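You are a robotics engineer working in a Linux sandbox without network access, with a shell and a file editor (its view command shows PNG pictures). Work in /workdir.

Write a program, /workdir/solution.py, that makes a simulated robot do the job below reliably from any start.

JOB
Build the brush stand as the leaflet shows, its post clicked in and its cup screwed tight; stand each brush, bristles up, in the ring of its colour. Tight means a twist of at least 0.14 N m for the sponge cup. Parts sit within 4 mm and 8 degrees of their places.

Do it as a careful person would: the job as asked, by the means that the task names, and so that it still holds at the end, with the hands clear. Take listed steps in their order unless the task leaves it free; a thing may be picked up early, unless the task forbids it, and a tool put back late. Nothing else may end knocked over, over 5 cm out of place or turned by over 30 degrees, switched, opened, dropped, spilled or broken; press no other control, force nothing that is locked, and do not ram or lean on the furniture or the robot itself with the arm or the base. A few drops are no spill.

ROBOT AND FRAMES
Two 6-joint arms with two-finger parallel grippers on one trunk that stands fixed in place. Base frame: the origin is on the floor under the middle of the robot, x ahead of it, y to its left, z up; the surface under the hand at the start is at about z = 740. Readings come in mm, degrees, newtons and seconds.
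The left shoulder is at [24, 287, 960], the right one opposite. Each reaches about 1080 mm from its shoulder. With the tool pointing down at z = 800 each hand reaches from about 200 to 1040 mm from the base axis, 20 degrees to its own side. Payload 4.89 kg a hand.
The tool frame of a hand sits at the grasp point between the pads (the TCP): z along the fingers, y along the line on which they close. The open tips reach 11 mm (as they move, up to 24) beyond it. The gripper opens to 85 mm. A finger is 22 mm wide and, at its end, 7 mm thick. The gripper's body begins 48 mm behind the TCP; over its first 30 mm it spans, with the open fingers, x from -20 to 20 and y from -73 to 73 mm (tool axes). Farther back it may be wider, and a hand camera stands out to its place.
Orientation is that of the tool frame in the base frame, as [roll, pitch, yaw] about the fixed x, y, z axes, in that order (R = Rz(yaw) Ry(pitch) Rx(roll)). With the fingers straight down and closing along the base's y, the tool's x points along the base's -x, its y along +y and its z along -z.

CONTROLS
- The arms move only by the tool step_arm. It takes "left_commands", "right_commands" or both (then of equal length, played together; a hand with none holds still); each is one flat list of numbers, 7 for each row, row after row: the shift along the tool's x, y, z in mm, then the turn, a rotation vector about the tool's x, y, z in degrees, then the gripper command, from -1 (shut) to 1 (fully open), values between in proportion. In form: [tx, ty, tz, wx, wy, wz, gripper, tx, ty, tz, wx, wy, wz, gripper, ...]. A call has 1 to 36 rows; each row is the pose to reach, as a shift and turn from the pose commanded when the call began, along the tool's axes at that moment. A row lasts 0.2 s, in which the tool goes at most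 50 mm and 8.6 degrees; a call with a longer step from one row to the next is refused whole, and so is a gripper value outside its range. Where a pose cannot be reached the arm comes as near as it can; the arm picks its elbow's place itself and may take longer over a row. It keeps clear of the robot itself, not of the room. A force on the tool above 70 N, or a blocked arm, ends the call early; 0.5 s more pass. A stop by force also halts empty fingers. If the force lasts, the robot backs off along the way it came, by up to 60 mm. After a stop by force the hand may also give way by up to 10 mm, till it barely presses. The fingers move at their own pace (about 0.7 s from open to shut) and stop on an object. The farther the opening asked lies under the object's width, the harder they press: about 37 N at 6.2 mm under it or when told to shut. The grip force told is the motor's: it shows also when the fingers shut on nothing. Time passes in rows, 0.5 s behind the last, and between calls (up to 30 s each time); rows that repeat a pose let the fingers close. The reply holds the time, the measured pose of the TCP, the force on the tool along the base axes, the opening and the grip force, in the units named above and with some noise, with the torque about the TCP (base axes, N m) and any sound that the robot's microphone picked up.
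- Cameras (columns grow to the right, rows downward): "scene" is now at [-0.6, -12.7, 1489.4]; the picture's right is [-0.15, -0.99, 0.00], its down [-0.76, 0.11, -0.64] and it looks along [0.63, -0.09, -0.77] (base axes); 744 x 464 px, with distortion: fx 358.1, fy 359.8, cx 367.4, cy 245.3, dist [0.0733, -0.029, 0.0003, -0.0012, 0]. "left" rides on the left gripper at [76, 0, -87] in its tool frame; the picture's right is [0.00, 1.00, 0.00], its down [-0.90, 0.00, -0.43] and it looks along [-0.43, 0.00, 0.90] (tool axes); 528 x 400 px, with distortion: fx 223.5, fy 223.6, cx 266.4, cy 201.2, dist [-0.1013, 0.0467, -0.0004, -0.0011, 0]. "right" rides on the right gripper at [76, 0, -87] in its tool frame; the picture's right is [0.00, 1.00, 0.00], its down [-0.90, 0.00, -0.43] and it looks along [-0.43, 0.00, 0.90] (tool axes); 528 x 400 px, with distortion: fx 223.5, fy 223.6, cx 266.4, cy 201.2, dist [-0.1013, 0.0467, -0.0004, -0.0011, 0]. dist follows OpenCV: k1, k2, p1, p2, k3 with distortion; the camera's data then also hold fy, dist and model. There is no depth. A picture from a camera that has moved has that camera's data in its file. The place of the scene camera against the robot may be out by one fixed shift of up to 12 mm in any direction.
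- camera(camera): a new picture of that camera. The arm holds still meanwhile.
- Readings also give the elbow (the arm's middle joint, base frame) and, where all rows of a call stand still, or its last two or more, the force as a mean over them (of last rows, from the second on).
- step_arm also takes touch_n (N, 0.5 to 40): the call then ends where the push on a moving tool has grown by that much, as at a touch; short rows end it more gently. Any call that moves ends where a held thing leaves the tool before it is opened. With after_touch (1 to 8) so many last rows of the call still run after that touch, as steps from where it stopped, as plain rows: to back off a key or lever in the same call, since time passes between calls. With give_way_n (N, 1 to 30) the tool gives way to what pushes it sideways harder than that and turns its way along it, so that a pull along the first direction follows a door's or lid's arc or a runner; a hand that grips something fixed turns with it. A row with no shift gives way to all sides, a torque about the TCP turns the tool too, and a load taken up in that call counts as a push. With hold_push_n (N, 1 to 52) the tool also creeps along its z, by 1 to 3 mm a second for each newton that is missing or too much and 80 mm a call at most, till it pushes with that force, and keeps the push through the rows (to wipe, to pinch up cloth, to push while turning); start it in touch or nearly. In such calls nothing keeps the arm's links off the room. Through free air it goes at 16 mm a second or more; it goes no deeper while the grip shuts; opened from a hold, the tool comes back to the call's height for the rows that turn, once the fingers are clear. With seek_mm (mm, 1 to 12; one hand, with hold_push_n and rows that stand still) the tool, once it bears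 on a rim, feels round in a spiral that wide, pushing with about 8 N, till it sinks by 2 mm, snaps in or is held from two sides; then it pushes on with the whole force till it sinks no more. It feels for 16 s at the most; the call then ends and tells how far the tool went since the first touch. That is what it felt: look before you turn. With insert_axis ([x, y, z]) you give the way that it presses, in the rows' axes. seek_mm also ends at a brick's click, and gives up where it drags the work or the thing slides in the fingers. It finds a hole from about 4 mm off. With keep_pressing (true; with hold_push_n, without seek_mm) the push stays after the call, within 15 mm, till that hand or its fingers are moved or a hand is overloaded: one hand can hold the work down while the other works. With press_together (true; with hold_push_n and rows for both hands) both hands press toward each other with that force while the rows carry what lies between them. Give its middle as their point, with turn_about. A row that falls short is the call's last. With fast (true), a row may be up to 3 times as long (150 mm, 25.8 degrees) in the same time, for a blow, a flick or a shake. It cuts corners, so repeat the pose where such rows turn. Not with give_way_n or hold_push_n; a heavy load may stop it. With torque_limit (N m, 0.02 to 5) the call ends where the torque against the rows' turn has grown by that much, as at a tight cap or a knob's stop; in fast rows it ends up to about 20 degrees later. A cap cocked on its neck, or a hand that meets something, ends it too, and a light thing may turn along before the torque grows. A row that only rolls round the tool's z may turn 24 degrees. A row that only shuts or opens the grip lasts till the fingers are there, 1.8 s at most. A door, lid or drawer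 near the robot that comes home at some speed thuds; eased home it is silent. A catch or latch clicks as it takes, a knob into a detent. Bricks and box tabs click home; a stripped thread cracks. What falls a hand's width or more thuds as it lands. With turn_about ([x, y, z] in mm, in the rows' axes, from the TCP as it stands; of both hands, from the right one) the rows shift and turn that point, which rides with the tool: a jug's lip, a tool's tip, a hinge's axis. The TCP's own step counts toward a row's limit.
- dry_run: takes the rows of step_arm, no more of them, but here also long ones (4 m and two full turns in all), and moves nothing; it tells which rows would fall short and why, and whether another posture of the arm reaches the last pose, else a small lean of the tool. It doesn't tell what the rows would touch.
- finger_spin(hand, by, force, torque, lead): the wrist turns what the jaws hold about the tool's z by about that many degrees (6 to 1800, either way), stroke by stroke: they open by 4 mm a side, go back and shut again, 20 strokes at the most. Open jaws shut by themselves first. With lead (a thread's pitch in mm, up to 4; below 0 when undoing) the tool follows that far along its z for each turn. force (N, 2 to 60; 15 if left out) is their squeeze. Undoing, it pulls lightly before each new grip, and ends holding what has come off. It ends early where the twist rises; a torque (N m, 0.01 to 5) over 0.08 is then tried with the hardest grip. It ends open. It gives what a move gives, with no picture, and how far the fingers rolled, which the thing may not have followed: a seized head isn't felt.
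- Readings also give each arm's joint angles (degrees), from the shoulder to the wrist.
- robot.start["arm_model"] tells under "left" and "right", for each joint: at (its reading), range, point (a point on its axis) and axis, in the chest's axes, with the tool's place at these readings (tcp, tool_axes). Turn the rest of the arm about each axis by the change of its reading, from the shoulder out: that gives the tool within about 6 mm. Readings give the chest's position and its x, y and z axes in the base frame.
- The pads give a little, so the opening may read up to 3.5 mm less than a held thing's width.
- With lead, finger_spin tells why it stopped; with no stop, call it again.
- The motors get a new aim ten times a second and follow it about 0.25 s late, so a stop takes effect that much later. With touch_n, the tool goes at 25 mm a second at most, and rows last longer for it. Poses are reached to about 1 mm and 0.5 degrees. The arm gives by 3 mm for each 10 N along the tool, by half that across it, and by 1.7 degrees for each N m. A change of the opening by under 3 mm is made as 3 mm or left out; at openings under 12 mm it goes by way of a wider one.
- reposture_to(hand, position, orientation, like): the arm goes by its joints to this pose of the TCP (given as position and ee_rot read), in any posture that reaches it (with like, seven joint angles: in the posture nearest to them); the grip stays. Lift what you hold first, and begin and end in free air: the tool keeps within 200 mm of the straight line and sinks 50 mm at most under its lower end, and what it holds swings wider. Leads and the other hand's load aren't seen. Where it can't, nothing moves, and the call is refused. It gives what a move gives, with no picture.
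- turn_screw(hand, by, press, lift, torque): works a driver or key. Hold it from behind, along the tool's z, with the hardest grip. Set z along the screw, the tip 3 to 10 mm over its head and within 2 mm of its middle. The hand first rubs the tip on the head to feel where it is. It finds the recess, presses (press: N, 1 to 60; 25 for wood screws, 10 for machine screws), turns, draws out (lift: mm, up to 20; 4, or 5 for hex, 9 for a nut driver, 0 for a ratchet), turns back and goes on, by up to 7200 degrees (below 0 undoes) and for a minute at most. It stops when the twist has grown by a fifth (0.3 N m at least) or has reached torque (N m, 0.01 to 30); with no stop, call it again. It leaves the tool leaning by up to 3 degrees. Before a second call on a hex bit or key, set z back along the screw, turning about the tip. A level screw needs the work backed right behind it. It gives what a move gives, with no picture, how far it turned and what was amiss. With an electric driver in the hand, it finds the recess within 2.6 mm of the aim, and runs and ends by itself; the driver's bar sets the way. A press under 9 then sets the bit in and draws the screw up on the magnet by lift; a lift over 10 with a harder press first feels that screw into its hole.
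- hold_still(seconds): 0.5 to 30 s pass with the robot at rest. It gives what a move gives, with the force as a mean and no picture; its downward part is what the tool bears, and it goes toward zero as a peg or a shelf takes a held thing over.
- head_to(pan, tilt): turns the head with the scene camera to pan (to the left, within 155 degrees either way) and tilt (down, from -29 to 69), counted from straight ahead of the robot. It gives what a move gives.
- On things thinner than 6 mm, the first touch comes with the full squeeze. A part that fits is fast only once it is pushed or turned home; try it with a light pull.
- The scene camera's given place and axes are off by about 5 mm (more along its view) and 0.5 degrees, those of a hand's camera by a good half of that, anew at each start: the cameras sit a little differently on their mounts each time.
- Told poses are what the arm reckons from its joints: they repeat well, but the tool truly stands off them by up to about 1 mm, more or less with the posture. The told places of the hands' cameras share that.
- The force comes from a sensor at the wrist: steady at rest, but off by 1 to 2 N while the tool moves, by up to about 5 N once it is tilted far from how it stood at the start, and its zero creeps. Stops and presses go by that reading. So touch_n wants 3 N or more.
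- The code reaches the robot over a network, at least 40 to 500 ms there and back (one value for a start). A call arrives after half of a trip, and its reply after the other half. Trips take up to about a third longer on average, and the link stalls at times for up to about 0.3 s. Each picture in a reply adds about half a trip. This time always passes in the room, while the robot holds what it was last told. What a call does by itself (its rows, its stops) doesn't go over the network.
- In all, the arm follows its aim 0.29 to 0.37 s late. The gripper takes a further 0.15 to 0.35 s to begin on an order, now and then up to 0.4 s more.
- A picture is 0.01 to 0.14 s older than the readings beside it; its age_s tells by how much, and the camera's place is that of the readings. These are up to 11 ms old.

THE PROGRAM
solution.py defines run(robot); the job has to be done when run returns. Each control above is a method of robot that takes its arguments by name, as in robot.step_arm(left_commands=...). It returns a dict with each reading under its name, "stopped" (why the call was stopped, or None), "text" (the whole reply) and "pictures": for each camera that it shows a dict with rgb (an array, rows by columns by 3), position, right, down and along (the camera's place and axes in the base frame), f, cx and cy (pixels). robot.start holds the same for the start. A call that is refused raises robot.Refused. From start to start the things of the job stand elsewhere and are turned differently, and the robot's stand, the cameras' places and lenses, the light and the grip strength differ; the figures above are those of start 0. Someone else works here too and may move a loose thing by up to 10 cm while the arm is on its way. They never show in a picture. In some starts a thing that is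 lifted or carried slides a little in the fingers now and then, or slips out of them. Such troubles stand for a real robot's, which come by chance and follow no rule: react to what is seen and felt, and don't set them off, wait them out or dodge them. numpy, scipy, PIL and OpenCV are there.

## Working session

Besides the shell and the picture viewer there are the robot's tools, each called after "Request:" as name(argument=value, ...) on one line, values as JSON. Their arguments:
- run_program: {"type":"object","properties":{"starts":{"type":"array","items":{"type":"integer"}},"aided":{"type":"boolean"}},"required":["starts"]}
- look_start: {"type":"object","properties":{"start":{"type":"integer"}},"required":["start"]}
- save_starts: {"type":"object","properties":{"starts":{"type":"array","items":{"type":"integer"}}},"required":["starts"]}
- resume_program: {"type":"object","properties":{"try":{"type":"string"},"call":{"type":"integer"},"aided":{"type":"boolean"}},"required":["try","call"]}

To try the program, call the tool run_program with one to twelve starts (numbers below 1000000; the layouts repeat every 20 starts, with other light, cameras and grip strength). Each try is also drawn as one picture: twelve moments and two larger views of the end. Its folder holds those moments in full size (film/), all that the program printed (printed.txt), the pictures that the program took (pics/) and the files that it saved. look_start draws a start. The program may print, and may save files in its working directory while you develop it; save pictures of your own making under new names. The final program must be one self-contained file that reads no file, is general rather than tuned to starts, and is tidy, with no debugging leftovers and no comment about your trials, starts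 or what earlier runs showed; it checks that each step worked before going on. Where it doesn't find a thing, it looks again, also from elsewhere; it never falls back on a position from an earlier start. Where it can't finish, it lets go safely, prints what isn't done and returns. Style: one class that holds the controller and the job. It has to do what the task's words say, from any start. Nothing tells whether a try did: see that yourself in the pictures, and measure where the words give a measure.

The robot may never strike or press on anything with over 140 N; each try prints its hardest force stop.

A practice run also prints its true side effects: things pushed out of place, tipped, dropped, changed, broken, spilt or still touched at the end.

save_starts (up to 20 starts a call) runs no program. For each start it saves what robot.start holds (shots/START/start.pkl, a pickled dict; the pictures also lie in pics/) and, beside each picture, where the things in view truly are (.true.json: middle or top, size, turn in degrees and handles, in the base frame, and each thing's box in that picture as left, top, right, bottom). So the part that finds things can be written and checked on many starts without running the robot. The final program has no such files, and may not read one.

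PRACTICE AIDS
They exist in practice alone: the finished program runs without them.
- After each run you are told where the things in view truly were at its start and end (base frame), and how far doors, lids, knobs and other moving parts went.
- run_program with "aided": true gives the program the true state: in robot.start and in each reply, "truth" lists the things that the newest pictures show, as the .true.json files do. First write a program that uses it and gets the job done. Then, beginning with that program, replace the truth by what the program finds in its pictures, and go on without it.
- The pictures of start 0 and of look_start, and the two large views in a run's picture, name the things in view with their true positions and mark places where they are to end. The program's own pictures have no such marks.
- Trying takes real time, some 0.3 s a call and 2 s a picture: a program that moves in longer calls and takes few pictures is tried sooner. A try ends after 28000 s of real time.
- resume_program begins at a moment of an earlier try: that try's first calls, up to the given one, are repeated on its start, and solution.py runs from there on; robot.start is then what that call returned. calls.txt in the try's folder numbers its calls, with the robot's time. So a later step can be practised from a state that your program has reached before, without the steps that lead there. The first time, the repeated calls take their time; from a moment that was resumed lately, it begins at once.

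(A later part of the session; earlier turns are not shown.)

```bash
cd /workdir && cat src/a_head.py
```

```text
"""Builds the brush stand and stands each brush in the ring of its colour.

Lengths are in mm, angles in degrees, forces in N. A pose is a 4 x 4 matrix in
the base frame. A thing's own frame has its origin in the middle of its
underside and z along its axis.
"""
from contextlib import suppress
from functools import lru_cache
from itertools import islice, product
from types import SimpleNamespace

import cv2
import numpy as np
from scipy.ndimage import gaussian_filter, maximum_filter
from scipy.optimize import least_squares, linear_sum_assignment, minimize
from scipy.spatial.distance import cdist
from scipy.spatial.transform import Rotation

HANDS = ("left", "right")
OTHER = {"left": "right", "right": "left"}
SIDE = {"left": 1, "right": -1}
X, Y, Z = np.eye(3)
DOWN = np.diag([-1.0, 1.0, -1.0])

# The parts in the leaflet's order. Heights of each one's underside over the foot's: at its
# place, where it first meets the stand, and up to where it may come to a stop on its way in.
PARTS = {
    "post": (6.0, 22.0, 15.0), "black sleeve": (22.0, 127.5, 60.0), "disc": (58.0, 127.5, 66.0),
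    "gold sleeve": (78.0, 127.5, 90.0), "cup": (118.5, 127.5, 124.5), "egg": (137.0, 146.0, 142.0),
}
BRUSH_HEIGHTS = (6.0, 64.5, 16.0)
BRUSH_ORDER = ("purple", "green", "yellow", "red", "teal", "pink", "white", "orange", "blue")
ORDER = (*PARTS, *BRUSH_ORDER)
# Things that may slide a long way in the fingers, and how much higher they are carried for it.
LONG, SAG = ("post", *BRUSH_ORDER), 25.0
# The post's tip meets the gripper's palm before this sleeve is down; it slides the rest.
SLIDE = {"black sleeve": 20.0}
# The pitch of the cup's thread, and the twist in N m that leaves it safely tight.
PITCH, TIGHT = 0.8, 0.2
# How deep the post stands in the parts board, and how thick it is across its broad faces.
POST_SLOT, POST_THICKNESS = 12.0, 9.0
# The opening that holds the soft egg.
EGG_GRIP = 25.0

# Brushes in the order of their rings, anticlockwise from the back:
# the handle's diameter and length, the whole length, the head's radius.
BRUSHES = {
    "purple": (16.0, 102, 159, 13.5), "yellow": (11.0, 100, 144, 4.5),
    "red": (14.5, 100, 163, 13.0), "teal": (11.0, 102, 149, 5.5),
    "pink": (16.0, 101, 173, 17.0), "white": (13.0, 103, 167, 10.0),
    "orange": (11.0, 97, 139, 4.5), "blue": (14.0, 103, 163, 11.0),
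    "green": (11.0, 100, 139, 4.0),
}
RING_CIRCLE = 60.0
BLOCK_HOLES = [(x, y, 6.0) for x in (-75, 0, 75) for y in (-60, 0, 60)]

# The level to which each camera's picture of the table is brought.
GREY = 200.0
# Colours against the table's white: hue, its tolerance, then the ranges of
# chroma and of lightness, both as logarithms.
COLOURS = {
    "mint": (155, 40, 0.07, 0.45, -1.3, 9), "wood": (52, 28, 0.11, 0.42, -1.1, 9),
    "gold": (62, 26, 0.36, 9, -9, 9), "brass": (68, 26, 0.17, 9, -9, 9),
    "black": (0, 180, -9, 0.40, -9, -0.85), "white": (0, 180, -9, 0.24, -0.85, 9),
    "rose": (-20, 14, 0.33, 9, -1.1, 9), "crimson": (-10, 16, 0.42, 9, -9, 9),
    "purple": (-62, 24, 0.27, 9, -1.4, 9), "yellow": (72, 17, 0.40, 9, -1.3, 9),
    "red": (-7, 13, 0.50, 9, -9, 9), "teal": (183, 24, 0.24, 9, -1.5, 9),
    "pink": (-22, 16, 0.20, 0.72, -1.0, 9), "orange": (36, 17, 0.40, 9, -1.3, 9),
    "blue": (240, 25, 0.28, 9, -1.5, 9), "green": (130, 28, 0.25, 9, -1.6, 9),
}

# Straight edges of the open gripper's outline, on its +y side (tool frame).
GRIPPER_EDGES = np.array([
    [[11.07, 46, 7.09], [11.07, 51, 7.09]], [[-3, 42.1, 9.49], [8, 42.1, 9.49]],
    [[-9.84, 42.11, -26], [-9.84, 42.11, 1]], [[16.88, 25, -54.5], [16.88, 33, -45.14]],
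    [[11.45, 9, -49.5], [11.45, 14, -49.5]], [[12.86, 72.79, -42], [12.86, 72.02, -48]],
    [[8.23, 54.97, -13], [8.23, 54.98, -23]], [[8.39, 60, -32.5], [8.39, 64, -34.04]],
])
OPEN = 85.0
TABLE = 740.0
WRIST = 242.0
READY = 65.0
# From the foot, to a hand's own side: where it waits, and from where it watches the stand.
PARKING, LOOKOUT = (-100, 560, 280), (-30, 400, 280)


# ---------------------------------------------------------------- geometry

def turn(axis, degrees):
    return Rotation.from_rotvec(np.asarray(axis, float) * np.radians(degrees)).as_matrix()


def pose(place=(0, 0, 0), axes=None):
    matrix = np.eye(4)
    matrix[:3, 3] = place
    if axes is not None:
        matrix[:3, :3] = axes
    return matrix


def pointing(place, axis):
    """The pose whose z is along an axis and whose y is level."""
    yaw, tilt = np.degrees([np.arctan2(axis[1], axis[0]), np.arccos(np.clip(axis[2], -1, 1))])
    return pose(place, turn(Z, yaw) @ turn(Y, tilt))


def inverse(frame):
    return pose(-frame[:3, :3].T @ frame[:3, 3], frame[:3, :3].T)


def carry(frame, points):
    return np.asarray(points, float) @ frame[:3, :3].T + frame[:3, 3]


def shifted(frame, by):
    return pose(frame[:3, 3] + by, frame[:3, :3])


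def nudged(frame, change, about=(0, 0, 0)):
    """The pose after a shift and a turn about a point, all in its own axes."""
    axes = turn(change[3:], 1)
    return frame @ pose(np.asarray(change[:3]) + about - axes @ about, axes)


def wrap(degrees):
    return (degrees + 180.0) % 360.0 - 180.0


def yaw_of(frame):
    return np.degrees(np.arctan2(-frame[0, 1], frame[1, 1]))


def tilt_of(frame):
    return np.degrees(np.arccos(np.clip(frame[2, 2], -1, 1)))


def lies(frame):
    return tilt_of(frame) > 55


def spin_of(frame):
    """How far a lying thing is rolled about its axis, in whole quarter turns."""
    return 90 * round(np.degrees(np.arctan2(frame[2, 1], -frame[2, 0])) / 90)


def gap(one, other):
    return float(np.linalg.norm(one[:3, 3] - other[:3, 3]))


def angle_between(one, other):
    return np.degrees(np.arccos(np.clip((np.sum(one[:3, :3] * other[:3, :3]) - 1) / 2, -1, 1)))


def raised(frame, height):
    return shifted(frame, (height - frame[2, 3]) * Z)


def backed_off(tool, by):
    return shifted(tool, -by * tool[:3, 2])


def tool_axes(yaw, lean=0.0, roll=0.0):
    """Fingers down; with a positive lean the camera's side of the hand is low."""
    return turn(Z, yaw) @ turn(Y, -lean) @ turn(X, roll) @ DOWN


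def upright(tool):
    return pose(tool[:3, 3], tool_axes(yaw_of(tool)))


def heading(hand, tool):
    """The direction in which the arm reaches out for a pose."""
    x, y, _ = carry(tool, -WRIST * Z) - (60, 420 * SIDE[hand], 0)
    return np.degrees(np.arctan2(y, x) + SIDE[hand] * np.arcsin(133 / max(np.hypot(x, y), 133)))


def tool_angles(hand, tool, wrist=0.0):
    """Yaw, lean and roll; the yaw is the one that turns the wrist by about `wrist`."""
    yaw, pitch, roll = Rotation.from_matrix(tool[:3, :3] @ DOWN).as_euler("ZYX", degrees=True)
    middle = heading(hand, tool) + wrist
    return np.array([middle + wrap(yaw - middle), -pitch, roll])


def straight_path(hand, start, target, step, swing, wrist=0.0):
    """Poses along a line, gentle at both ends, that keep the wrist within its range."""
    first = tool_angles(hand, start, wrist)
    change = tool_angles(hand, target) - first
    if abs(wrap(change[0])) < 10:
        change[0] = wrap(change[0])
    angle = np.hypot(*change[:2]) + abs(change[2])
    count = int(np.ceil(max(gap(start, target) / step, angle / swing, 1)))
    shares = np.append((np.arange(count) + 0.5) / count, 1.0)
    return [pose(start[:3, 3] + share * (target - start)[:3, 3],
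                 tool_axes(*(first + share * change))) for share in shares]


def path_through(hand, corners, step, swing, wrist):
    return [tool for start, end in zip(corners, corners[1:])
            for tool in straight_path(hand, start, end, step, swing, wrist)]


def facing(point, distance, yaw, lean):
    """The tool's pose in which its camera has a free view of a point."""
    axes = tool_axes(yaw, lean)
    return pose(point - axes @ (76 - 0.17 * distance, 0, distance - 87), axes)


CAMERA_MOUNT = pose((76, 0, -87), np.array([[0, 1, 0], [-0.9026, 0, -0.4305],
                                            [-0.4305, 0, 0.9026]]).T)


# ------------------------------------------------------------------ shapes

def lathe(profile, grow=0.0, at=(0, 0), sides=24):
    """Points on a round body, given as (height, radius) pairs."""
    heights, radii = np.array(profile, float).T
    if len(heights) > 1:
        heights[[0, -1]] += (-grow, grow)
    angle = np.linspace(0, 2 * np.pi, sides, endpoint=False)
    return np.vstack([np.column_stack([at[0] + (r + grow) * np.cos(angle),
                                       at[1] + (r + grow) * np.sin(angle),
                                       np.full(sides, z)]) for z, r in zip(heights, radii)])


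def brick(low, high, grow=0.0):
    return np.array([(x, y, z) for x in (low[0] - grow, high[0] + grow)
                     for y in (low[1] - grow, high[1] + grow)
                     for z in (low[2] - grow, high[2] + grow)], float)


def plate(height, grow=0.0):
    """The outline that foot and disc share: round, with a flat at the front."""
    points = lathe([(0, 86), (height, 86)], grow, sides=72)
    points[:, 0] = np.maximum(points[:, 0], -78 - grow)
    return points


def piece(colour, shape, *size, weight=1.0, band=3.5, **more):
    """A convex part of a thing in one colour, and the band round it that is not."""
    return SimpleNamespace(colour=colour, weight=weight, points=shape(*size, **more),
                           halo=shape(*size, grow=band, **more))


def ring_place(colour):
    return turn(Z, 40 * list(BRUSHES).index(colour)) @ (RING_CIRCLE * X)


def leaning_in_ring(colour, seat, lean):
    """How a brush stands when the disc is turned a little against the foot."""
    swing = lean * ring_place(colour) / RING_CIRCLE
    return nudged(seat, np.append(np.zeros(3), swing), (BRUSH_HEIGHTS[1] - BRUSH_HEIGHTS[0]) * Z)


def make_shapes():
    """For each thing: its pieces as seen, its bulk as stacked cylinders, the width and height
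    of its grip, its tilts when lying, and the turn after which it is alike again."""
    def thing(pieces, bulk=(), width=0.0, grip=0.0, tilts=(), alike=15, seen=0.3):
        points = np.vstack([one.points for one in pieces])
        skin = [lathe([(z, radius) for z in np.linspace(low, high, 2 + int(high - low) // 15)],
                      sides=8 + int(radius) // 2) for low, high, radius in bulk]
        skin = np.vstack(skin or [points])
        return SimpleNamespace(pieces=pieces, points=points, outlines=[pieces[0].points], bulk=bulk,
                               skin=skin, length=skin[:, 2].max(), width=width, grip=grip,
                               tilts=tilts, alike=alike, seen=seen)

    def box(colour, low, high):
        return thing([piece(colour, brick, low, high, band=8)], alike=180)

    def rings(colour_of, height, extra, **more):
        return [piece(colour_of(colour), lathe, [(height, size[0] / 2 + extra)],
                      at=ring_place(colour), **more) for colour, size in BRUSHES.items()]

    egg = [(0, 8.5), (6, 15.6), (16, 19.4), (28, 18.7), (42, 12.4), (54, 3.5)]
    shapes = {
        "table": box("white", (-2000, -2000, -50), (2000, 2000, 0)),
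        "leaflet": box("white", (0, -260, -20), (150, 260, 335)),
        "board": box("laden wood", (-140, -105, 0), (140, 105, 16)),
        "block": box("crimson", (-104.5, -87.5, 0), (104.5, 87.5, 36)),
        "foot": thing([piece("mint", plate, 22)] + rings(lambda _: "hollow", 22, 3.3, weight=0.06),
                      [(0, 22, 86)], alike=360),
        "post": thing([piece("gold", brick, (-4.5, -7, 0), (4.5, 7, 107)),
                       piece("brass", lathe, [(111, 2.5), (121, 2.5)], weight=0.2, band=2.5)],
                      [(0, 109, 7), (109, 121, 2.5)], 14, 80, (90,), 180),
        "black sleeve": thing([piece("black", lathe, [(0, 13.5), (36, 13.5)])],
                              [(0, 36, 13.5)], 27, 31, (90,)),
        "disc": thing([piece("black", plate, 6.5, weight=0.5)]
                      + rings(lambda colour: colour, 6.5, 8.4, weight=0.2, band=7),
                      [(0, 6.5, 86), (6.5, 20, 16)], 32, 21.5, (), 360),
        "bare disc": thing([piece("black", plate, 6.5)]),
        "gold sleeve": thing([piece("gold", lathe, [(0, 13.5), (40, 13.5)])],
                             [(0, 40, 13.5)], 27, 28, (90,)),
        "cup": thing([piece("gold", lathe, [(0, 14), (17, 20.3), (27, 20.3)])],
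                     [(0, 14, 14), (14, 27, 20.5)], 41, 23, (69,)),
        "egg": thing([piece("rose", lathe, egg)], [(0, 5, 14), (5, 36, 19.5), (36, 54, 13)],
                     39, 26, (77, 95, 114)),
    }
    shapes["cup"].outlines = [lathe([(0, 14), (16, 14)]), lathe([(16, 20.3), (27, 20.3)])]
    for colour, (width, handle, length, head) in BRUSHES.items():
        radius, neck, waist = width / 2, min(132, length - 10), 0.75 * head
        grip = [(0, 0.72 * radius), (72, radius), (handle, 0.95 * radius)]
        crown = [piece("brass", lathe, [(handle, radius), (neck, waist)], weight=0.4),
                 piece("black", lathe, [(neck, waist), ((neck + length) / 2, 0.9 * head)], weight=0.4)]
        bulk = [(0, 116, radius), (116, neck + 4, max(radius, waist)), (neck + 4, length, head)]
        tilt = 90 - np.degrees(max(0.28 * radius / 72, (0.9 * head - 0.72 * radius) / length))
        shapes[colour] = thing([piece(colour, lathe, grip)] + crown, bulk, width, 85, (tilt,), seen=0.15)
        shapes[colour + " top"] = thing([piece(colour, lathe, grip[1:])] + crown, bulk, seen=0.25)
    return shapes


SHAPES = make_shapes()


def middle_of(name):
    return Z * SHAPES[name].length / 2


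def knuckle_depth(opening):
    """Where the fingers' joints lie along the tool's z."""
    return np.sqrt(57.5 ** 2 - (opening / 2 - 5.7) ** 2) - 77.5


def tip_depth(opening):
    return knuckle_depth(opening) + 44.5


def gripper_parts(opening):
    """The gripper as convex prisms: an outline in y and z, and half a thickness."""
    pad, joint = opening / 2, knuckle_depth(opening)
    crank = np.interp(opening, (0, 45, 85), (-65, -77, -89))
    side = [
        ([(pad, joint + 7), (pad, joint + 44.5), (pad + 7, joint + 44.5), (pad + 13, joint + 34),
          (pad + 14, joint + 7)], 11),
        ([(pad + 1, joint + 7), (pad + 14, joint + 7), (pad + 32, joint - 2),
          (pad + 30, joint - 12), (pad + 1, joint - 6)], 13.5),
        ([(pad + 1, joint + 3), (pad + 14, joint - 2), (20, -80), (6, -75)], 19.5),
        ([(pad + 19, joint - 4), (pad + 32, joint - 3), (70, crank), (54, crank)], 13.5),
    ]
    mirrored = [([(-y, z) for y, z in outline], half) for outline, half in side]
    body = [([(-20, -48), (20, -48), (38, -64), (-38, -64)], 20),
            ([(-22, -62), (22, -62), (38, -80), (-38, -80)], 32)]
    return side + mirrored + body


@lru_cache(maxsize=None)
def gripper_balls(opening):
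    """The hand, its camera and the wrist as balls: x, y, z, radius."""
    balls = [(82, 0, -98, 24), (62, 0, -125, 14), (0, 0, -WRIST, 65)]
    balls += [(0, 0, z, 42) for z in (-110, -140, -170, -200)]
    for outline, half in gripper_parts(opening):
        for start, end in zip(outline, outline[1:] + outline[:1]):
            steps = int(np.hypot(*np.subtract(end, start)) / 8) + 1
            balls += [(x, y, z, 0) for y, z in np.linspace(start, end, steps, endpoint=False)
                      for x in np.linspace(-half, half, 2 + int(half / 6))]
    return np.array(balls, float)


def arm_balls(hand, tool, opening):
    """The hand and the joints of the wrist, as balls in the base frame."""
    balls = gripper_balls(round(opening))
    across = turn(Z, heading(hand, tool)) @ Y
    ahead = np.cross(tool[:3, 2], across)
    joint = carry(tool, -WRIST * Z) - 100 * ahead / np.linalg.norm(ahead)
    return np.vstack([np.column_stack([carry(tool, balls[:, :3]), balls[:, 3]])]
                     + [np.append(joint + SIDE[hand] * out * across, 62) for out in (0, 65, 130)])


def distance_to(name, frame, points):
    """How far points lie outside a thing; negative inside it."""
    def outside(*beyond):
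        beyond = np.array(beyond)
        return np.linalg.norm(np.maximum(beyond, 0), axis=0) + np.minimum(beyond.max(0), 0)

    shape, local = SHAPES[name], carry(inverse(frame), points)
    if not shape.bulk:
        return outside(*np.maximum(shape.skin.min(0) - local, local - shape.skin.max(0)).T)
    out, up = np.hypot(local[:, 0], local[:, 1]), local[:, 2]
    return np.min([outside(out - radius, np.maximum(low - up, up - high))
                   for low, high, radius in shape.bulk], 0)


def overlap(name, frame, other, at):
    """Whether the middle of one of two things lies within the other."""
    return min(distance_to(other, at, carry(frame, [middle_of(name)]))[0],
               distance_to(name, frame, carry(at, [middle_of(other)]))[0]) < 3


def room_for(balls, things):
    """The least distance of some balls from each thing that is within 20 mm."""
    rooms = [20.0]
    for name, frame in things.items():
        skin, reach = carry(frame, SHAPES[name].skin), balls[:, 3:] + 20
        near = balls[((balls[:, :3] > skin.min(0) - reach)
                      & (balls[:, :3] < skin.max(0) + reach)).all(1)]
        if len(near):
            rooms.append((distance_to(name, frame, near[:, :3]) - near[:, 3]).min())
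    return np.array(rooms)


def crowding(hand, tools, opening, things):
    """A cost for passing close to things with the hand at these poses."""
    rooms = room_for(np.vstack([arm_balls(hand, tool, opening) for tool in tools]), things)
    return np.exp(-rooms / 3).sum() if rooms.min() > 0.8 else np.inf


def exposure(name, frame, tool, things):
    """How much of a thing's length a hand's camera would see from a pose."""
    eye = (tool @ CAMERA_MOUNT)[:3, 3]
    points = carry(frame, np.linspace(0.3, 1.7, 6)[:, None] * middle_of(name))
    rays = np.linspace(points, eye, 50)[4:].reshape(-1, 3)
    room = np.min([distance_to(other, at, rays) for other, at in things.items() if other != name], 0)
    share = np.mean(room.reshape(-1, len(points)).min(0) > 2)
    if name not in BRUSHES:
        return share
    sight = eye - points.mean(0)
    return share * min(0.75, np.linalg.norm(np.cross(sight, frame[:3, 2])) / np.linalg.norm(sight))


def grasp_depth(name, frame, grip, lean):
    """How far beyond the TCP a thing is held, so that the fingers stay off what it rests on."""
    shape = SHAPES[name]
    tool = frame @ pose(grip * Z, tool_axes(-spin_of(frame), abs(lean)))
    lowest = carry(tool, [(x, 0, tip_depth(shape.width)) for x in (-11, 11)])[:, 2].min()
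    floor = carry(frame, shape.points)[:, 2].min()
    return max(15.0 if lean else 10.0, (lowest - floor - 2.0) / min(tool[2, 2], -0.1))


def holds_for(name, frame, target):
    """The heights and leans of the grips that may bring a thing to a target, the best first.

    A long thing is stood up only with the camera low, from where that sees its end."""
    grips, leans = [SHAPES[name].grip], [0]
    if lies(target):
        leans = [side * (tilt_of(target) + more) for more in (0, 15, -15, 30) for side in (1, -1)]
        if name == "post" or "sleeve" in name:
            grips = [share * grips[0] for share in (1, 0.7, 0.4)]
        elif name in BRUSHES:
            grips = (70, 95, 45, 120, 20)
            leans = [side * lean for lean in (90, 70, 110, 50, 130, 35, 145) for side in (1, -1)]
    elif name in BRUSHES:
        leans = (45, 35, 55, 25, 65)
    elif lies(frame):
        leans = (45, 55, 35, 65) + (() if name == "post" else (-55, -65))
    return [(grip, lean, grasp_depth(name, target if lies(target) else frame, grip, lean))
            for lean in leans for grip in grips]


def ways_to_hold(hand, name, frame, hold, things, any_side):
    """The free ways for a hand to come to a thing at a pose, and to leave with it or without."""
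    (grip, lean, depth), shape, ways = hold, SHAPES[name], []
    others = {other: at for other, at in things.items() if other != name}
    yaws = range(0, 360, 90 if name == "post" else 15)
    for yaw in yaws if any_side else [180 * (lean < 0) - spin_of(frame)]:
        tool = backed_off(frame @ pose(grip * Z, tool_axes(yaw, lean)), depth)
        wrist = abs(wrap(tool_angles(hand, tool)[0] - heading(hand, tool)))
        if tool[2, 2] > -0.3 or wrist > 160:
            continue
        width = POST_THICKNESS if name == "post" and yaw % 180 else shape.width
        shut = [shifted(tool, up * Z) for up in (20, 40, 65, 90, 120)]
        apart = [backed_off(tool, by) for by in (0, 20, 40)]
        apart += [shifted(backed_off(tool, READY), up * Z) for up in (0, 30, 60)]
        cost = 0.0005 * wrist + 0.1 * (shape.width - width) + crowding(hand, shut, width, others)
        if cost < np.inf:
            more, opening = min((crowding(hand, apart, opening, {**others, name: frame}), opening)
                                for opening in (width + 12, width + 24))
            if more < np.inf:
                ways.append(SimpleNamespace(
                    cost=cost + more, yaw=yaw, tool=tool, opening=opening, width=width, grip=grip,
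                    grasp=inverse(frame) @ tool, in_reach=None))
    return ways


def between_pads(name, held, grip):
    """A thing's pose in the tool frame once the pads have centred and squared it."""
    x, y, z = held[:3, 2]
    axes = turn((-z, 0, x) / np.hypot(x, z), -np.degrees(np.arcsin(y))) @ held[:3, :3]
    if name == "post":
        axes = axes @ turn(Z, 45 - (np.degrees(np.arctan2(axes[1, 0], axes[1, 1])) + 45) % 90)
    return pose(carry(held, grip * Z) * (1, 0, 1) - axes @ (grip * Z), axes)
```

```bash
cd /workdir && cat src/b_see.py
```

```text
# ------------------------------------------------------------------ seeing

def project(view, points):
    local = (np.asarray(points, float) - view.frame[:3, 3]) @ view.frame[:3, :3]
    depth = np.maximum(local[..., 2], 5.0)
    x, y = local[..., 0] / depth, local[..., 1] / depth
    k1, k2, p1, p2 = view.dist[:4]
    square = np.minimum(x * x + y * y, 2.5)
    scale = 1 + square * (k1 + k2 * square + 2 * (p1 * y + p2 * x) / np.maximum(square, 1e-9))
    bent = np.stack([x * scale + p2 * square, y * scale + p1 * square], -1)
    return (bent * view.focal + view.centre).astype(np.float32)


def sample(image, pixels):
    """Values at a 2-D array of pixel places; zero outside the picture."""
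    return cv2.remap(image, pixels.astype(np.float32), None, cv2.INTER_LINEAR)


def ground(middle, reach, step, height):
    """A level grid of points round a place."""
    x, y = np.meshgrid(np.arange(-reach[0], reach[0], step) + middle[0],
                       np.arange(-reach[1], reach[1], step) + middle[1], indexing="ij")
    return np.stack([x, y, np.full_like(x, height)], -1)


def without(view, bodies):
    """The view with what lies behind some convex bodies marked as unseen."""
    hidden = np.zeros(view.seen.shape, np.uint8)
    for points in bodies:
        if carry(inverse(view.frame), points)[:, 2].min() > 5:
            hull = cv2.convexHull(np.clip(project(view, points), -3000, 3000))
            cv2.fillConvexPoly(hidden, hull.round().astype(np.int32), 1)
    seen = view.seen * (1 - cv2.dilate(hidden, np.ones((3, 3), np.uint8)))
    return SimpleNamespace(**{**vars(view), "seen": seen, "sums": {}})


def camera_of(picture, mount_error=np.zeros(6)):
    left, _, right = np.linalg.svd(np.array([picture[k] for k in ("right", "down", "along")]).T)
    return SimpleNamespace(
        frame=nudged(pose(picture["position"], left @ right), mount_error),
        focal=np.array([picture["f"], picture.get("fy", picture["f"])]),
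        centre=np.array([picture["cx"], picture["cy"]]), dist=picture.get("dist", np.zeros(5)))


def table_colours(camera, rgb):
    """What a picture shows at points all over the table's top."""
    colours = sample(rgb, project(camera, ground((560, 0), (260, 650), 8.0, TABLE))).reshape(-1, 3)
    return colours[colours.min(1) > 0]


def gain_of(picture):
    """Factors that even out a camera's brightness and cast, so that the table is light grey."""
    colours = table_colours(camera_of(picture), picture["rgb"])
    colours = colours[colours.max(1) < 250]
    return GREY / np.median(colours[colours.min(1) >= np.percentile(colours.min(1), 75)], 0)


def make_view(picture, gain, mount_error=np.zeros(6), hands=()):
    """A picture with its camera; `hands` are (pose, opening) pairs that hide the scene."""
    view = camera_of(picture, mount_error)
    view.rgb = cv2.GaussianBlur(np.minimum(picture["rgb"] * gain, 255, dtype=np.float32), (0, 0), 0.6)
    view.seen, view.maps = np.ones(view.rgb.shape[:2], np.float32), {}
    table = table_colours(view, view.rgb)
    pale = table[(table.min(1) > 0.84 * table.max(1)) & (table.min(1) > 70)]
    view.white = np.full(3, GREY, np.float32)
    if len(pale) > 30:
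        view.white = np.median(pale[pale.sum(1) >= np.percentile(pale.sum(1), 55)], 0)
    level = np.log((view.rgb + 4) / (view.white + 4))
    warm, yellow = level[..., 0] - level[..., 1], level[..., 1] - level[..., 2]
    view.hue, view.chroma = np.degrees(np.arctan2(yellow, warm)), np.hypot(warm, yellow)
    view.light = level.mean(2)
    return without(view, [carry(tool, [(x, y, z) for y, z in outline for x in (-half, half)])
                          for tool, opening in hands for outline, half in gripper_parts(opening)])


def colour_map(view, colour):
    """How much each pixel has of a colour, from 0 to 1."""
    def above(value, limit, blur):
        return np.clip(0.5 + (value - limit) / blur, 0, 1)

    if colour not in view.maps:
        if colour == "hollow":
            around = cv2.morphologyEx(view.light, cv2.MORPH_CLOSE, np.ones((35, 35), np.uint8))
            share = above(around - view.light, 0.2, 0.2)
        elif colour.startswith("thin "):
            around = cv2.medianBlur(view.rgb.astype(np.uint8), 31)
            unlike = np.linalg.norm(np.log((view.rgb + 12) / (around + 12.0)), axis=2)
            share = colour_map(view, colour[5:]) * above(unlike, 0.2, 0.3)
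        elif colour == "laden wood":
            share = np.max([colour_map(view, one) for one in ("wood", "black", "gold")], 0)
        else:
            hue, spread, dull, vivid, dark, bright = COLOURS[colour]
            share = (above(view.chroma, dull, 0.5 * abs(dull) if dull < 0.25 else 0.12)
                     * above(vivid, view.chroma, 0.12)
                     * above(view.light, dark, 0.3) * above(bright, view.light, 0.3))
            if spread < 180:
                share = share * above(spread, abs(wrap(view.hue - hue)), 10)
        view.maps[colour] = share.astype(np.float32)
    return view.maps[colour]


def covered(view, colour, points):
    """The amount of a colour and the visible area within the outline of some points."""
    if colour not in view.sums:
        both = np.dstack([colour_map(view, colour) * view.seen, view.seen])
        view.sums[colour] = np.cumsum(both, 1) - both / 2
    hull = cv2.convexHull(project(view, points))[:, 0]
    hull = np.roll(hull, -hull[:, 1].argmin(), 0)
    last = hull[:, 1].argmax()
    down, up = hull[:last + 1], np.vstack([hull[:1], hull[:last - 1:-1]])
    step = (hull[last, 1] - hull[0, 1]) / 24
    rows = hull[0, 1] + step * (np.arange(24) + 0.5)
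    ends = np.empty((2, 24, 2), np.float32)
    ends[0, :, 0] = np.interp(rows, down[:, 1], down[:, 0])
    ends[1, :, 0] = np.interp(rows, up[:, 1], up[:, 0])
    ends[..., 0] = np.clip(ends[..., 0], 0, view.seen.shape[1] - 1)
    ends[..., 1] = rows
    sums = sample(view.sums[colour], ends)
    return abs((sums[0] - sums[1]).sum(0)) * step


def likeness(views, name, frame):
    """How well a thing at a pose explains the pictures: near 1 if well, near 0 if not."""
    total = weights = 0.0
    for one in SHAPES[name].pieces:
        points, halo = carry(frame, one.points), carry(frame, one.halo)
        inside, band = np.zeros(2), np.zeros(2)
        for view in views:
            if (points[0] - view.frame[:3, 3]) @ view.frame[:3, 2] > 20:
                within = covered(view, one.colour, points)
                inside += within
                band += covered(view, one.colour, halo) - within
        weight = one.weight * inside[1] / (inside[1] + 15)
        total += weight * (inside[0] / (inside[1] + 15) - max(band[0], 0) / (abs(band[1]) + 5))
        weights += weight
    return total / max(weights, 0.5)


def find_edges(view, pixels, normals, reach, colour=None):
    """The strongest step along each normal, and whether it is a clear one."""
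    offsets = np.arange(-reach - 1, reach + 1.01, 0.25)
    lines = pixels[:, None] + offsets[:, None] * normals[:, None]
    shades = sample(view.rgb, lines)
    steps = np.linalg.norm(shades[:, 8:] - shades[:, :-8], axis=2)
    merit, offsets = steps / (steps.max(1, keepdims=True) + 10), offsets[4:-4]
    if colour:
        share = sample(colour_map(view, colour), lines)
        merit = merit + 1.5 * (share[:, :-8] - share[:, 8:])
    best = (merit - 0.3 * (offsets / reach) ** 2).argmax(1)
    near = steps * (abs(offsets - offsets[best][:, None]) < 1.3)
    peak = np.clip(near - 0.7 * near.max(1, keepdims=True), 0, None) + 1e-9
    found = (peak * offsets).sum(1) / peak.sum(1)
    clear = (near.max(1) > 14) & (sample(view.seen, lines[:, ::2]).min(1) > 0.5)
    return pixels + found[:, None] * normals, clear


def outline(view, body, frame):
    """Points along the outline of a convex body (own frame), and its normals in the picture."""
    pixels = project(view, carry(frame, body))
    order = cv2.convexHull(pixels, returnPoints=False)[:, 0]
    order = np.append(order, order[0])
    sides = np.diff(pixels[order], axis=0)
    walked = np.append(0, np.cumsum(np.linalg.norm(sides, axis=1) + 1e-6))
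    stops = np.linspace(0, walked[-1], int(np.clip(walked[-1] / 4, 8, 70)), endpoint=False)
    side = np.searchsorted(walked, stops, "right") - 1
    points = np.column_stack([np.interp(stops, walked, c) for c in body[order].T])
    return points, sides[side, ::-1] * (1, -1) / np.diff(walked)[side, None]


def outline_edges(view, name, frame, reach):
    """Points of a thing's outline with the edges seen next to them."""
    matches = []
    for one in SHAPES[name].pieces:
        points, normals = outline(view, one.points, frame)
        pixels = project(view, carry(frame, points))
        edges, clear = find_edges(view, pixels, normals, reach, one.colour)
        matches.append((points[clear], normals[clear], edges[clear]))
    return [np.vstack(column) for column in zip(*matches)]


def edge_share(view, name, frame, within=1.7):
    """How much of a thing's visible outline is seen as an edge; this holds in shadow too."""
    bodies, found, visible = SHAPES[name].outlines, 0.0, 5.0
    for body in bodies:
        points, normals = outline(view, body, frame)
        pixels = project(view, carry(frame, points))
        edges, clear = find_edges(view, pixels, normals, 5)
        seen = sample(view.seen, pixels[None])[0]
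        for other in bodies:
            if other is not body:
                hull = cv2.convexHull(project(view, carry(frame, other)))
                seen *= [cv2.pointPolygonTest(hull, at, True) < -0.5 for at in pixels.tolist()]
        off = np.linalg.norm(edges - pixels, axis=1)
        found += np.sum(seen * clear * np.where(off < within, 1, -0.4))
        visible += seen.sum()
    return found / visible


def evidence(views, name, frame):
    """How well colours and edges together bear out a thing at a pose."""
    edges = np.mean([edge_share(view, name, frame, 1.1) for view in views])
    return likeness(views, name, frame) + edges


def refine(views, name, place, spread, reaches=(4, 2.5, 2)):
    """Fits place(values) to the edges seen; `spread` says how far each value may stray.

    Blur makes outlines look wider or narrower, so their growth is fitted along."""
    spread = np.append(spread, 0.5)
    values = np.zeros(len(spread))
    for reach in reaches:
        matches = [outline_edges(view, name, place(values[:-1]), reach) for view in views]

        def misfit(trial):
            frame = place(trial[:-1])
            off = np.concatenate([((project(view, carry(frame, points)) - edges) * normals).sum(1)
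                                  for view, (points, normals, edges) in zip(views, matches)])
            off, scale = off + trial[-1], 0.25 * reach
            robust = np.sign(off) * np.sqrt(np.log1p((off / scale) ** 2)) * scale
            return np.append(robust, trial / spread)

        steps = 0.03 * np.eye(len(values))
        values = least_squares(misfit, values, max_nfev=12, jac=lambda at: np.column_stack(
            [(misfit(at + step) - misfit(at - step)) / 0.06 for step in steps])).x
    return place(values[:-1])


def climb(views, name, place, steps):
    """Searches round place(0) for the pose with the best likeness."""
    start = np.vstack([np.zeros(len(steps)), np.diag(steps)])
    best = minimize(lambda values: -likeness(views, name, place(values)), start[0],
                    method="Nelder-Mead",
                    options={"initial_simplex": start, "xatol": 0.3, "fatol": 0.004, "maxfev": 130})
    return -best.fun, place(best.x)


def level_moves(name, frame):
    """place(x, y, yaw, z, roll, pitch): a thing moved in the base frame, about its middle."""
    middle = carry(frame, middle_of(name))

    def place(values):
        x, y, yaw, z, roll, pitch = np.append(values, np.zeros(6 - len(values)))
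        return nudged(pose(middle), np.array([x, y, z, roll, pitch, yaw])) @ shifted(frame, -middle)
    return place


def grip_moves(name, tool, held):
    """place(along, pitch, across, spin): a held thing moved between the pads."""
    grip = tool @ held @ pose(SHAPES[name].grip * Z)
    hinge = held[1, :3]

    def place(values):
        along, pitch, across, spin = np.append(values, np.zeros(4 - len(values)))
        slid = pose(across * np.cross(hinge, Z) + along * Z, turn(hinge, pitch) @ turn(Z, spin))
        return grip @ slid @ pose(-SHAPES[name].grip * Z)
    return place


def near_side(view, frame, radius, heights):
    """A narrow band of points up the side of a long thing that faces the camera (own frame)."""
    towards = (inverse(frame) @ view.frame)[:3, 3] * (1, 1, 0)
    towards /= np.linalg.norm(towards)
    line = radius * towards + np.linspace(-2, 2, 9)[:, None] * np.cross(Z, towards)
    return line + np.asarray(heights, float)[:, None, None] * Z


def half_depth(view, name, frame):
    """How far a held long thing stands out from its axis towards the camera."""
    flat_on = name == "post" and abs(view.frame[:3, 0] @ frame[:3, 1]) > 0.7
    return (POST_THICKNESS if flat_on else SHAPES[name].width) / 2


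def shades(view, frame, radius, heights):
    """The colours along such a band, as logarithms."""
    points = carry(frame, near_side(view, frame, radius, heights))
    return np.log(sample(view.rgb, project(view, points)).mean(1) + 12)


def rise_of_marks(view, name, frame, before):
    """How far a held ferrule, or the post's stud, has shifted since `before`, a view and pose."""
    shifts = np.arange(-45, 45.1, 0.25)
    radius = half_depth(view, name, frame)
    marks = [np.linalg.norm(np.gradient(shades(*seen, radius, 97 + shifts), axis=0), axis=1)
             for seen in ((view, frame), before)]
    now, then = (np.sqrt(one) - np.sqrt(one).mean() for one in marks)
    match = np.correlate(now, then, "same")
    return shifts[np.where((shifts > -42) & (shifts < 10), match, -np.inf).argmax()]


def swing_of_tip(view, name, place):
    """How far a long thing at place(0) has swung about the pads, from where its end is seen."""
    frame, heights = place(0), np.arange(-20, 20.1, 0.25)
    radius = (0.8 if name == "post" else 0.6) * half_depth(view, name, frame)
    colours = gaussian_filter(shades(view, frame, radius, heights), (3, 0))
    colours -= 0.6 * colours.mean(1, keepdims=True)
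    steps = np.linalg.norm(colours[12:] - colours[:-12], axis=1)
    last = np.flatnonzero(steps >= min(0.07 + 2 * np.percentile(steps, 25), steps.max()))[-1]
    end = heights[6:-6][np.where(np.arange(len(steps)) > last - 12, steps, 0).argmax()]
    tip, seen = near_side(view, frame, radius, [0, end])[:, 4]
    rows = project(view, [carry(frame, tip), carry(place(1), tip), carry(frame, seen)])[:, 1]
    return np.clip((rows[2] - rows[0]) / (rows[1] - rows[0]), -12, 12)


def fit_held(view, name, place, before):
    """Two poses of a held thing: one slid only along its axis, and one that has swung too."""
    if name in LONG:
        along = rise_of_marks(view, name, place([0]), before)
        swung = place([along, swing_of_tip(view, name, lambda by: place([along, by]))])
    else:
        along = max(np.arange(-20, 8.1, 0.5), key=lambda by: evidence([view], name, place([by])))
        swung = refine([view], name, lambda values: place(values + (along, 0, 0, 0)),
                       (3, 4, 1.5, 0.3), (7, 4, 2.5, 2))
    return place([along]), swung


def resting(name, spot, floor, yaw=0.0, tilt=0.0, spin=0.0):
    """The pose of a thing whose middle is over a spot and that touches the floor."""
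    axes = turn(Z, yaw) @ turn(Y, tilt) @ turn(Z, spin)
    lowest = (SHAPES[name].points @ axes[2]).min() if tilt else POST_SLOT * (name == "post")
    return pose(np.append(spot[:2] - (axes @ middle_of(name))[:2], floor - lowest), axes)


def levelled(name, frame):
    """The same pose of a round thing with its y axis level, or of the post lying on a face."""
    spin = spin_of(frame) if name == "post" else 0
    return pointing(frame[:3, 3], frame[:3, 2]) @ pose(axes=turn(Z, spin))


def yaws_of(name, tilt):
    return range(0, (360 if tilt else SHAPES[name].alike) - 5, 12)


def fit_resting(views, name, spot, floor, tilt=0.0):
    """The likeness and pose of a thing that rests near a spot, standing or lying."""
    yaws = yaws_of(name, tilt)
    turns = len(yaws) > 1
    for _ in range(1 + turns):
        frame = max((resting(name, spot, floor, yaw, tilt) for yaw in yaws),
                    key=lambda trial: likeness(views, name, trial))
        score, frame = climb(views, name, level_moves(name, frame), (5, 5, 6)[:2 + turns])
        spot = carry(frame, middle_of(name))
    return score, frame


def fit_closely(views, name, spot, floor):
    """The evidence and pose of a loose thing near a spot, out of all the ways it may rest."""
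    shape, fits = SHAPES[name], []
    for angles in product(range(0, 360, 45), shape.tilts, (0, 90) if name == "post" else (0,)):
        frame = resting(name, spot, floor, *angles)
        fits.append(climb(views, name, level_moves(name, frame), (4, 4, 15)))
    frames = [refine(views, name, level_moves(name, frame), (5, 5, 8))
              for _, frame in sorted(fits, key=lambda fit: -fit[0])[:4]]
    frame = fit_resting(views, name, spot, floor)[1]
    frames.append(refine(views, name, level_moves(name, frame), (5, 5, 3)))
    score, frame = max(((evidence(views, name, frame) - 0.08 * lies(frame), frame)
                        for frame in frames), key=lambda fit: fit[0])
    if lies(frame):
        frame = levelled(name, refine(views, name, level_moves(name, frame), (5, 5, 8, 1, 5, 5)))
    return score, frame


def share_at(views, colour, grid):
    """The share of a colour at some points, over all the views that show them."""
    pixels = [project(view, grid) for view in views]
    seen = sum(sample(view.seen, at) for view, at in zip(views, pixels))
    share = sum(sample(colour_map(view, colour) * view.seen, at) for view, at in zip(views, pixels))
    return (share / (seen + 0.3)).astype(np.float32)


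def patches(views, name, tilt, height, middle, reach):
    """Spots where the pictures, seen from above, agree on a thing's colour and outline."""
    main = SHAPES[name].pieces[0]
    width = np.ptp(main.points, axis=0)[:2].min()
    step, merit = max(2.0, width / 35), 0.0
    grid = ground(middle, reach, step, height)
    share = share_at(views, main.colour, grid)
    for yaw in yaws_of(name, tilt):
        corners = carry(resting(name, np.zeros(2), 0, yaw, tilt), main.points)[:, 1::-1] / step
        half = int(abs(corners).max()) + 7
        inside = np.zeros((2 * half + 1,) * 2, np.float32)
        cv2.fillConvexPoly(inside, cv2.convexHull((corners + half).round().astype(np.int32)), 1)
        band = cv2.dilate(inside, cv2.getStructuringElement(cv2.MORPH_ELLIPSE, (11, 11))) - inside
        merit = np.maximum(merit, cv2.filter2D(share, -1, inside / inside.sum() - band / band.sum(),
                                               borderType=cv2.BORDER_CONSTANT))
    window = np.ones((2 * int(max(width, 30) / step / 2) + 1,) * 2, np.uint8)
    peaks = np.argwhere((merit == cv2.dilate(merit, window)) & (merit > max(0.12, merit.max() / 3)))
    return [grid[i, j] for i, j in sorted(peaks, key=lambda at: -merit[at[0], at[1]])[:4]]


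def rods(views, name, middle, reach):
    """Poses, at any slant, in which the pictures agree on thin strips of a thing's colours."""
    step, pieces = 4.0, SHAPES[name].pieces
    grid = np.stack([ground(middle, reach, step, TABLE + z) for z in np.arange(0, 200, step)], 2)
    size = np.array(grid.shape[:3])
    shares = [share_at(views, "thin " + one.colour, grid.reshape(size[0], -1, 3)).reshape(size)
              for one in pieces]
    seeds = []
    for share in shares[:2]:
        share = gaussian_filter(share, 0.8)
        peaks = np.argwhere(share == maximum_filter(share, 3))
        seeds += list(peaks[np.argsort(-share[tuple(peaks.T)])[:60]])
    rise = np.linspace(-0.999, 0.999, 900)
    angle = 2.4 * np.arange(len(rise))
    axes = np.column_stack([np.sqrt(1 - rise ** 2) * np.cos(angle),
                            np.sqrt(1 - rise ** 2) * np.sin(angle), rise])
    tips = np.array(seeds)[:, None, None] - np.arange(8, 130, 12)[:, None, None] * axes / step
    merit = 0.0
    for one, share, count in zip(pieces, shares, (8, 4, 3)):
        for height in np.linspace(one.points[0, 2], one.points[-1, 2], count + 2)[1:-1]:
            at = np.clip(np.rint(tips + height * axes / step).astype(int), 0, size - 1)
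            merit = merit + share[at[..., 0], at[..., 1], at[..., 2]]
    tips = grid[0, 0, 0] + step * tips
    ends = tips + SHAPES[name].length * axes
    merit[np.minimum(tips[..., 2], ends[..., 2]) < TABLE - 6] = 0
    frames = []
    for _ in range(6):
        best = np.unravel_index(merit.argmax(), merit.shape)
        frames += [pointing(tips[best], axes[best[2]]) @ pose(axes=turn(Z, spin))
                   for spin in ((0, 90) if name == "post" else (0,))]
        merit[np.linalg.norm(tips - tips[best], axis=3) + np.linalg.norm(ends - ends[best], axis=3) < 40] = 0
    return frames


def free_moves(name, frame):
    """place(x, y, z, roll, pitch, spin): a thing moved in its own axes, about its middle."""
    return lambda values: nudged(frame, np.append(values, 0)[:6], middle_of(name))


def fit_freely(views, name, frame, *steps):
    """The evidence and pose of a thing that is near a pose, at any slant."""
    for size in steps:
        frame = climb(views, name, free_moves(name, frame), size)[1]
    frame = refine(views, name, free_moves(name, frame), [4] * len(size))
    return evidence(views, name, frame), frame if name == "disc" else levelled(name, frame)


def fit_disc(views, spot):
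    """The evidence and pose of the disc near a spot, flat or propped up on some side."""
    starts = [pose((*spot[:2], TABLE + 16))]
    starts += [pose((*spot[:2], TABLE + 50), turn(axis, 25)) for axis in (X, Y, -X, -Y)]
    fits = [climb(views, "bare disc", free_moves("bare disc", start), (10, 10, 15, 12, 12))
            for start in starts]
    frame = max(fits, key=lambda fit: fit[0])[1]
    frame = max((frame @ pose(axes=turn(Z, yaw)) for yaw in range(0, 360, 10)),
                key=lambda trial: likeness(views, "disc", trial))
    return fit_freely(views, "disc", frame, (6, 6, 12, 8, 8, 6), (3, 3, 5, 4, 4, 3))


def fit_egg(views, seat):
    """The pose of the egg in the cup, upright or leaning to some side."""
    starts = [nudged(seat, np.append(5 * Z, 40 * axis), 13 * Z) for axis in (X, Y, -X, -Y)]
    fits = [fit_freely(views, "egg", start, (2, 2, 2, 10, 10)) for start in [seat] + starts]
    return max(fits, key=lambda fit: fit[0])[1]


def mount_error(view):
    """How a hand camera sits on its mount, from the open gripper's outline in its picture.

    Also gives the share of that outline which was found in place."""
    grey = view.rgb.mean(2)
    along = np.linspace(0, 1, 8)[:, None, None]
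    points = (GRIPPER_EDGES[:, 0] * (1 - along) + GRIPPER_EDGES[:, 1] * along).reshape(-1, 3)
    runs = np.tile(GRIPPER_EDGES[:, 1] - GRIPPER_EDGES[:, 0], (len(along), 1))
    points, runs = np.vstack([points, points * (1, -1, 1)]), np.vstack([runs, runs * (-1, 1, -1)])

    def pixels(error, shift=0.0):
        view.frame = nudged(CAMERA_MOUNT, error)
        return project(view, points + shift)

    error = np.zeros(6)
    normals = (pixels(error, 0.05 * runs) - pixels(error))[:, ::-1] * (1, -1)
    normals /= np.linalg.norm(normals, axis=1, keepdims=True)
    shifts = np.mgrid[-7:7.1:0.7, -7:7.1:0.7, -12:12.1:1].reshape(3, -1).T
    trials = pixels(error, -(shifts @ CAMERA_MOUNT[:3, :3].T)[:, None])
    contrast = sample(grey, trials + 2 * normals) - sample(grey, trials - 2 * normals)
    error[:3] = shifts[np.clip(contrast, -20, 60).sum(1).argmax()]
    view.maps["dark"] = np.clip(1 - grey / view.white.mean(), 0, 1)
    for reach in (3, 2, 2):
        edges, clear = find_edges(view, pixels(error), normals, reach, "dark")

        def misfit(trial):
            off = ((pixels(trial) - edges) * normals).sum(1) * clear
            return np.append(off / 0.3, trial / (4, 4, 8, 0.35, 0.35, 0.35))

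        error = least_squares(misfit, error, loss="cauchy", jac=lambda at: np.column_stack(
            [(misfit(at + step) - misfit(at - step)) / 0.04 for step in 0.02 * np.eye(6)])).x
    return error, np.mean(clear & (abs(misfit(error)[:-6]) < 1.5))
```

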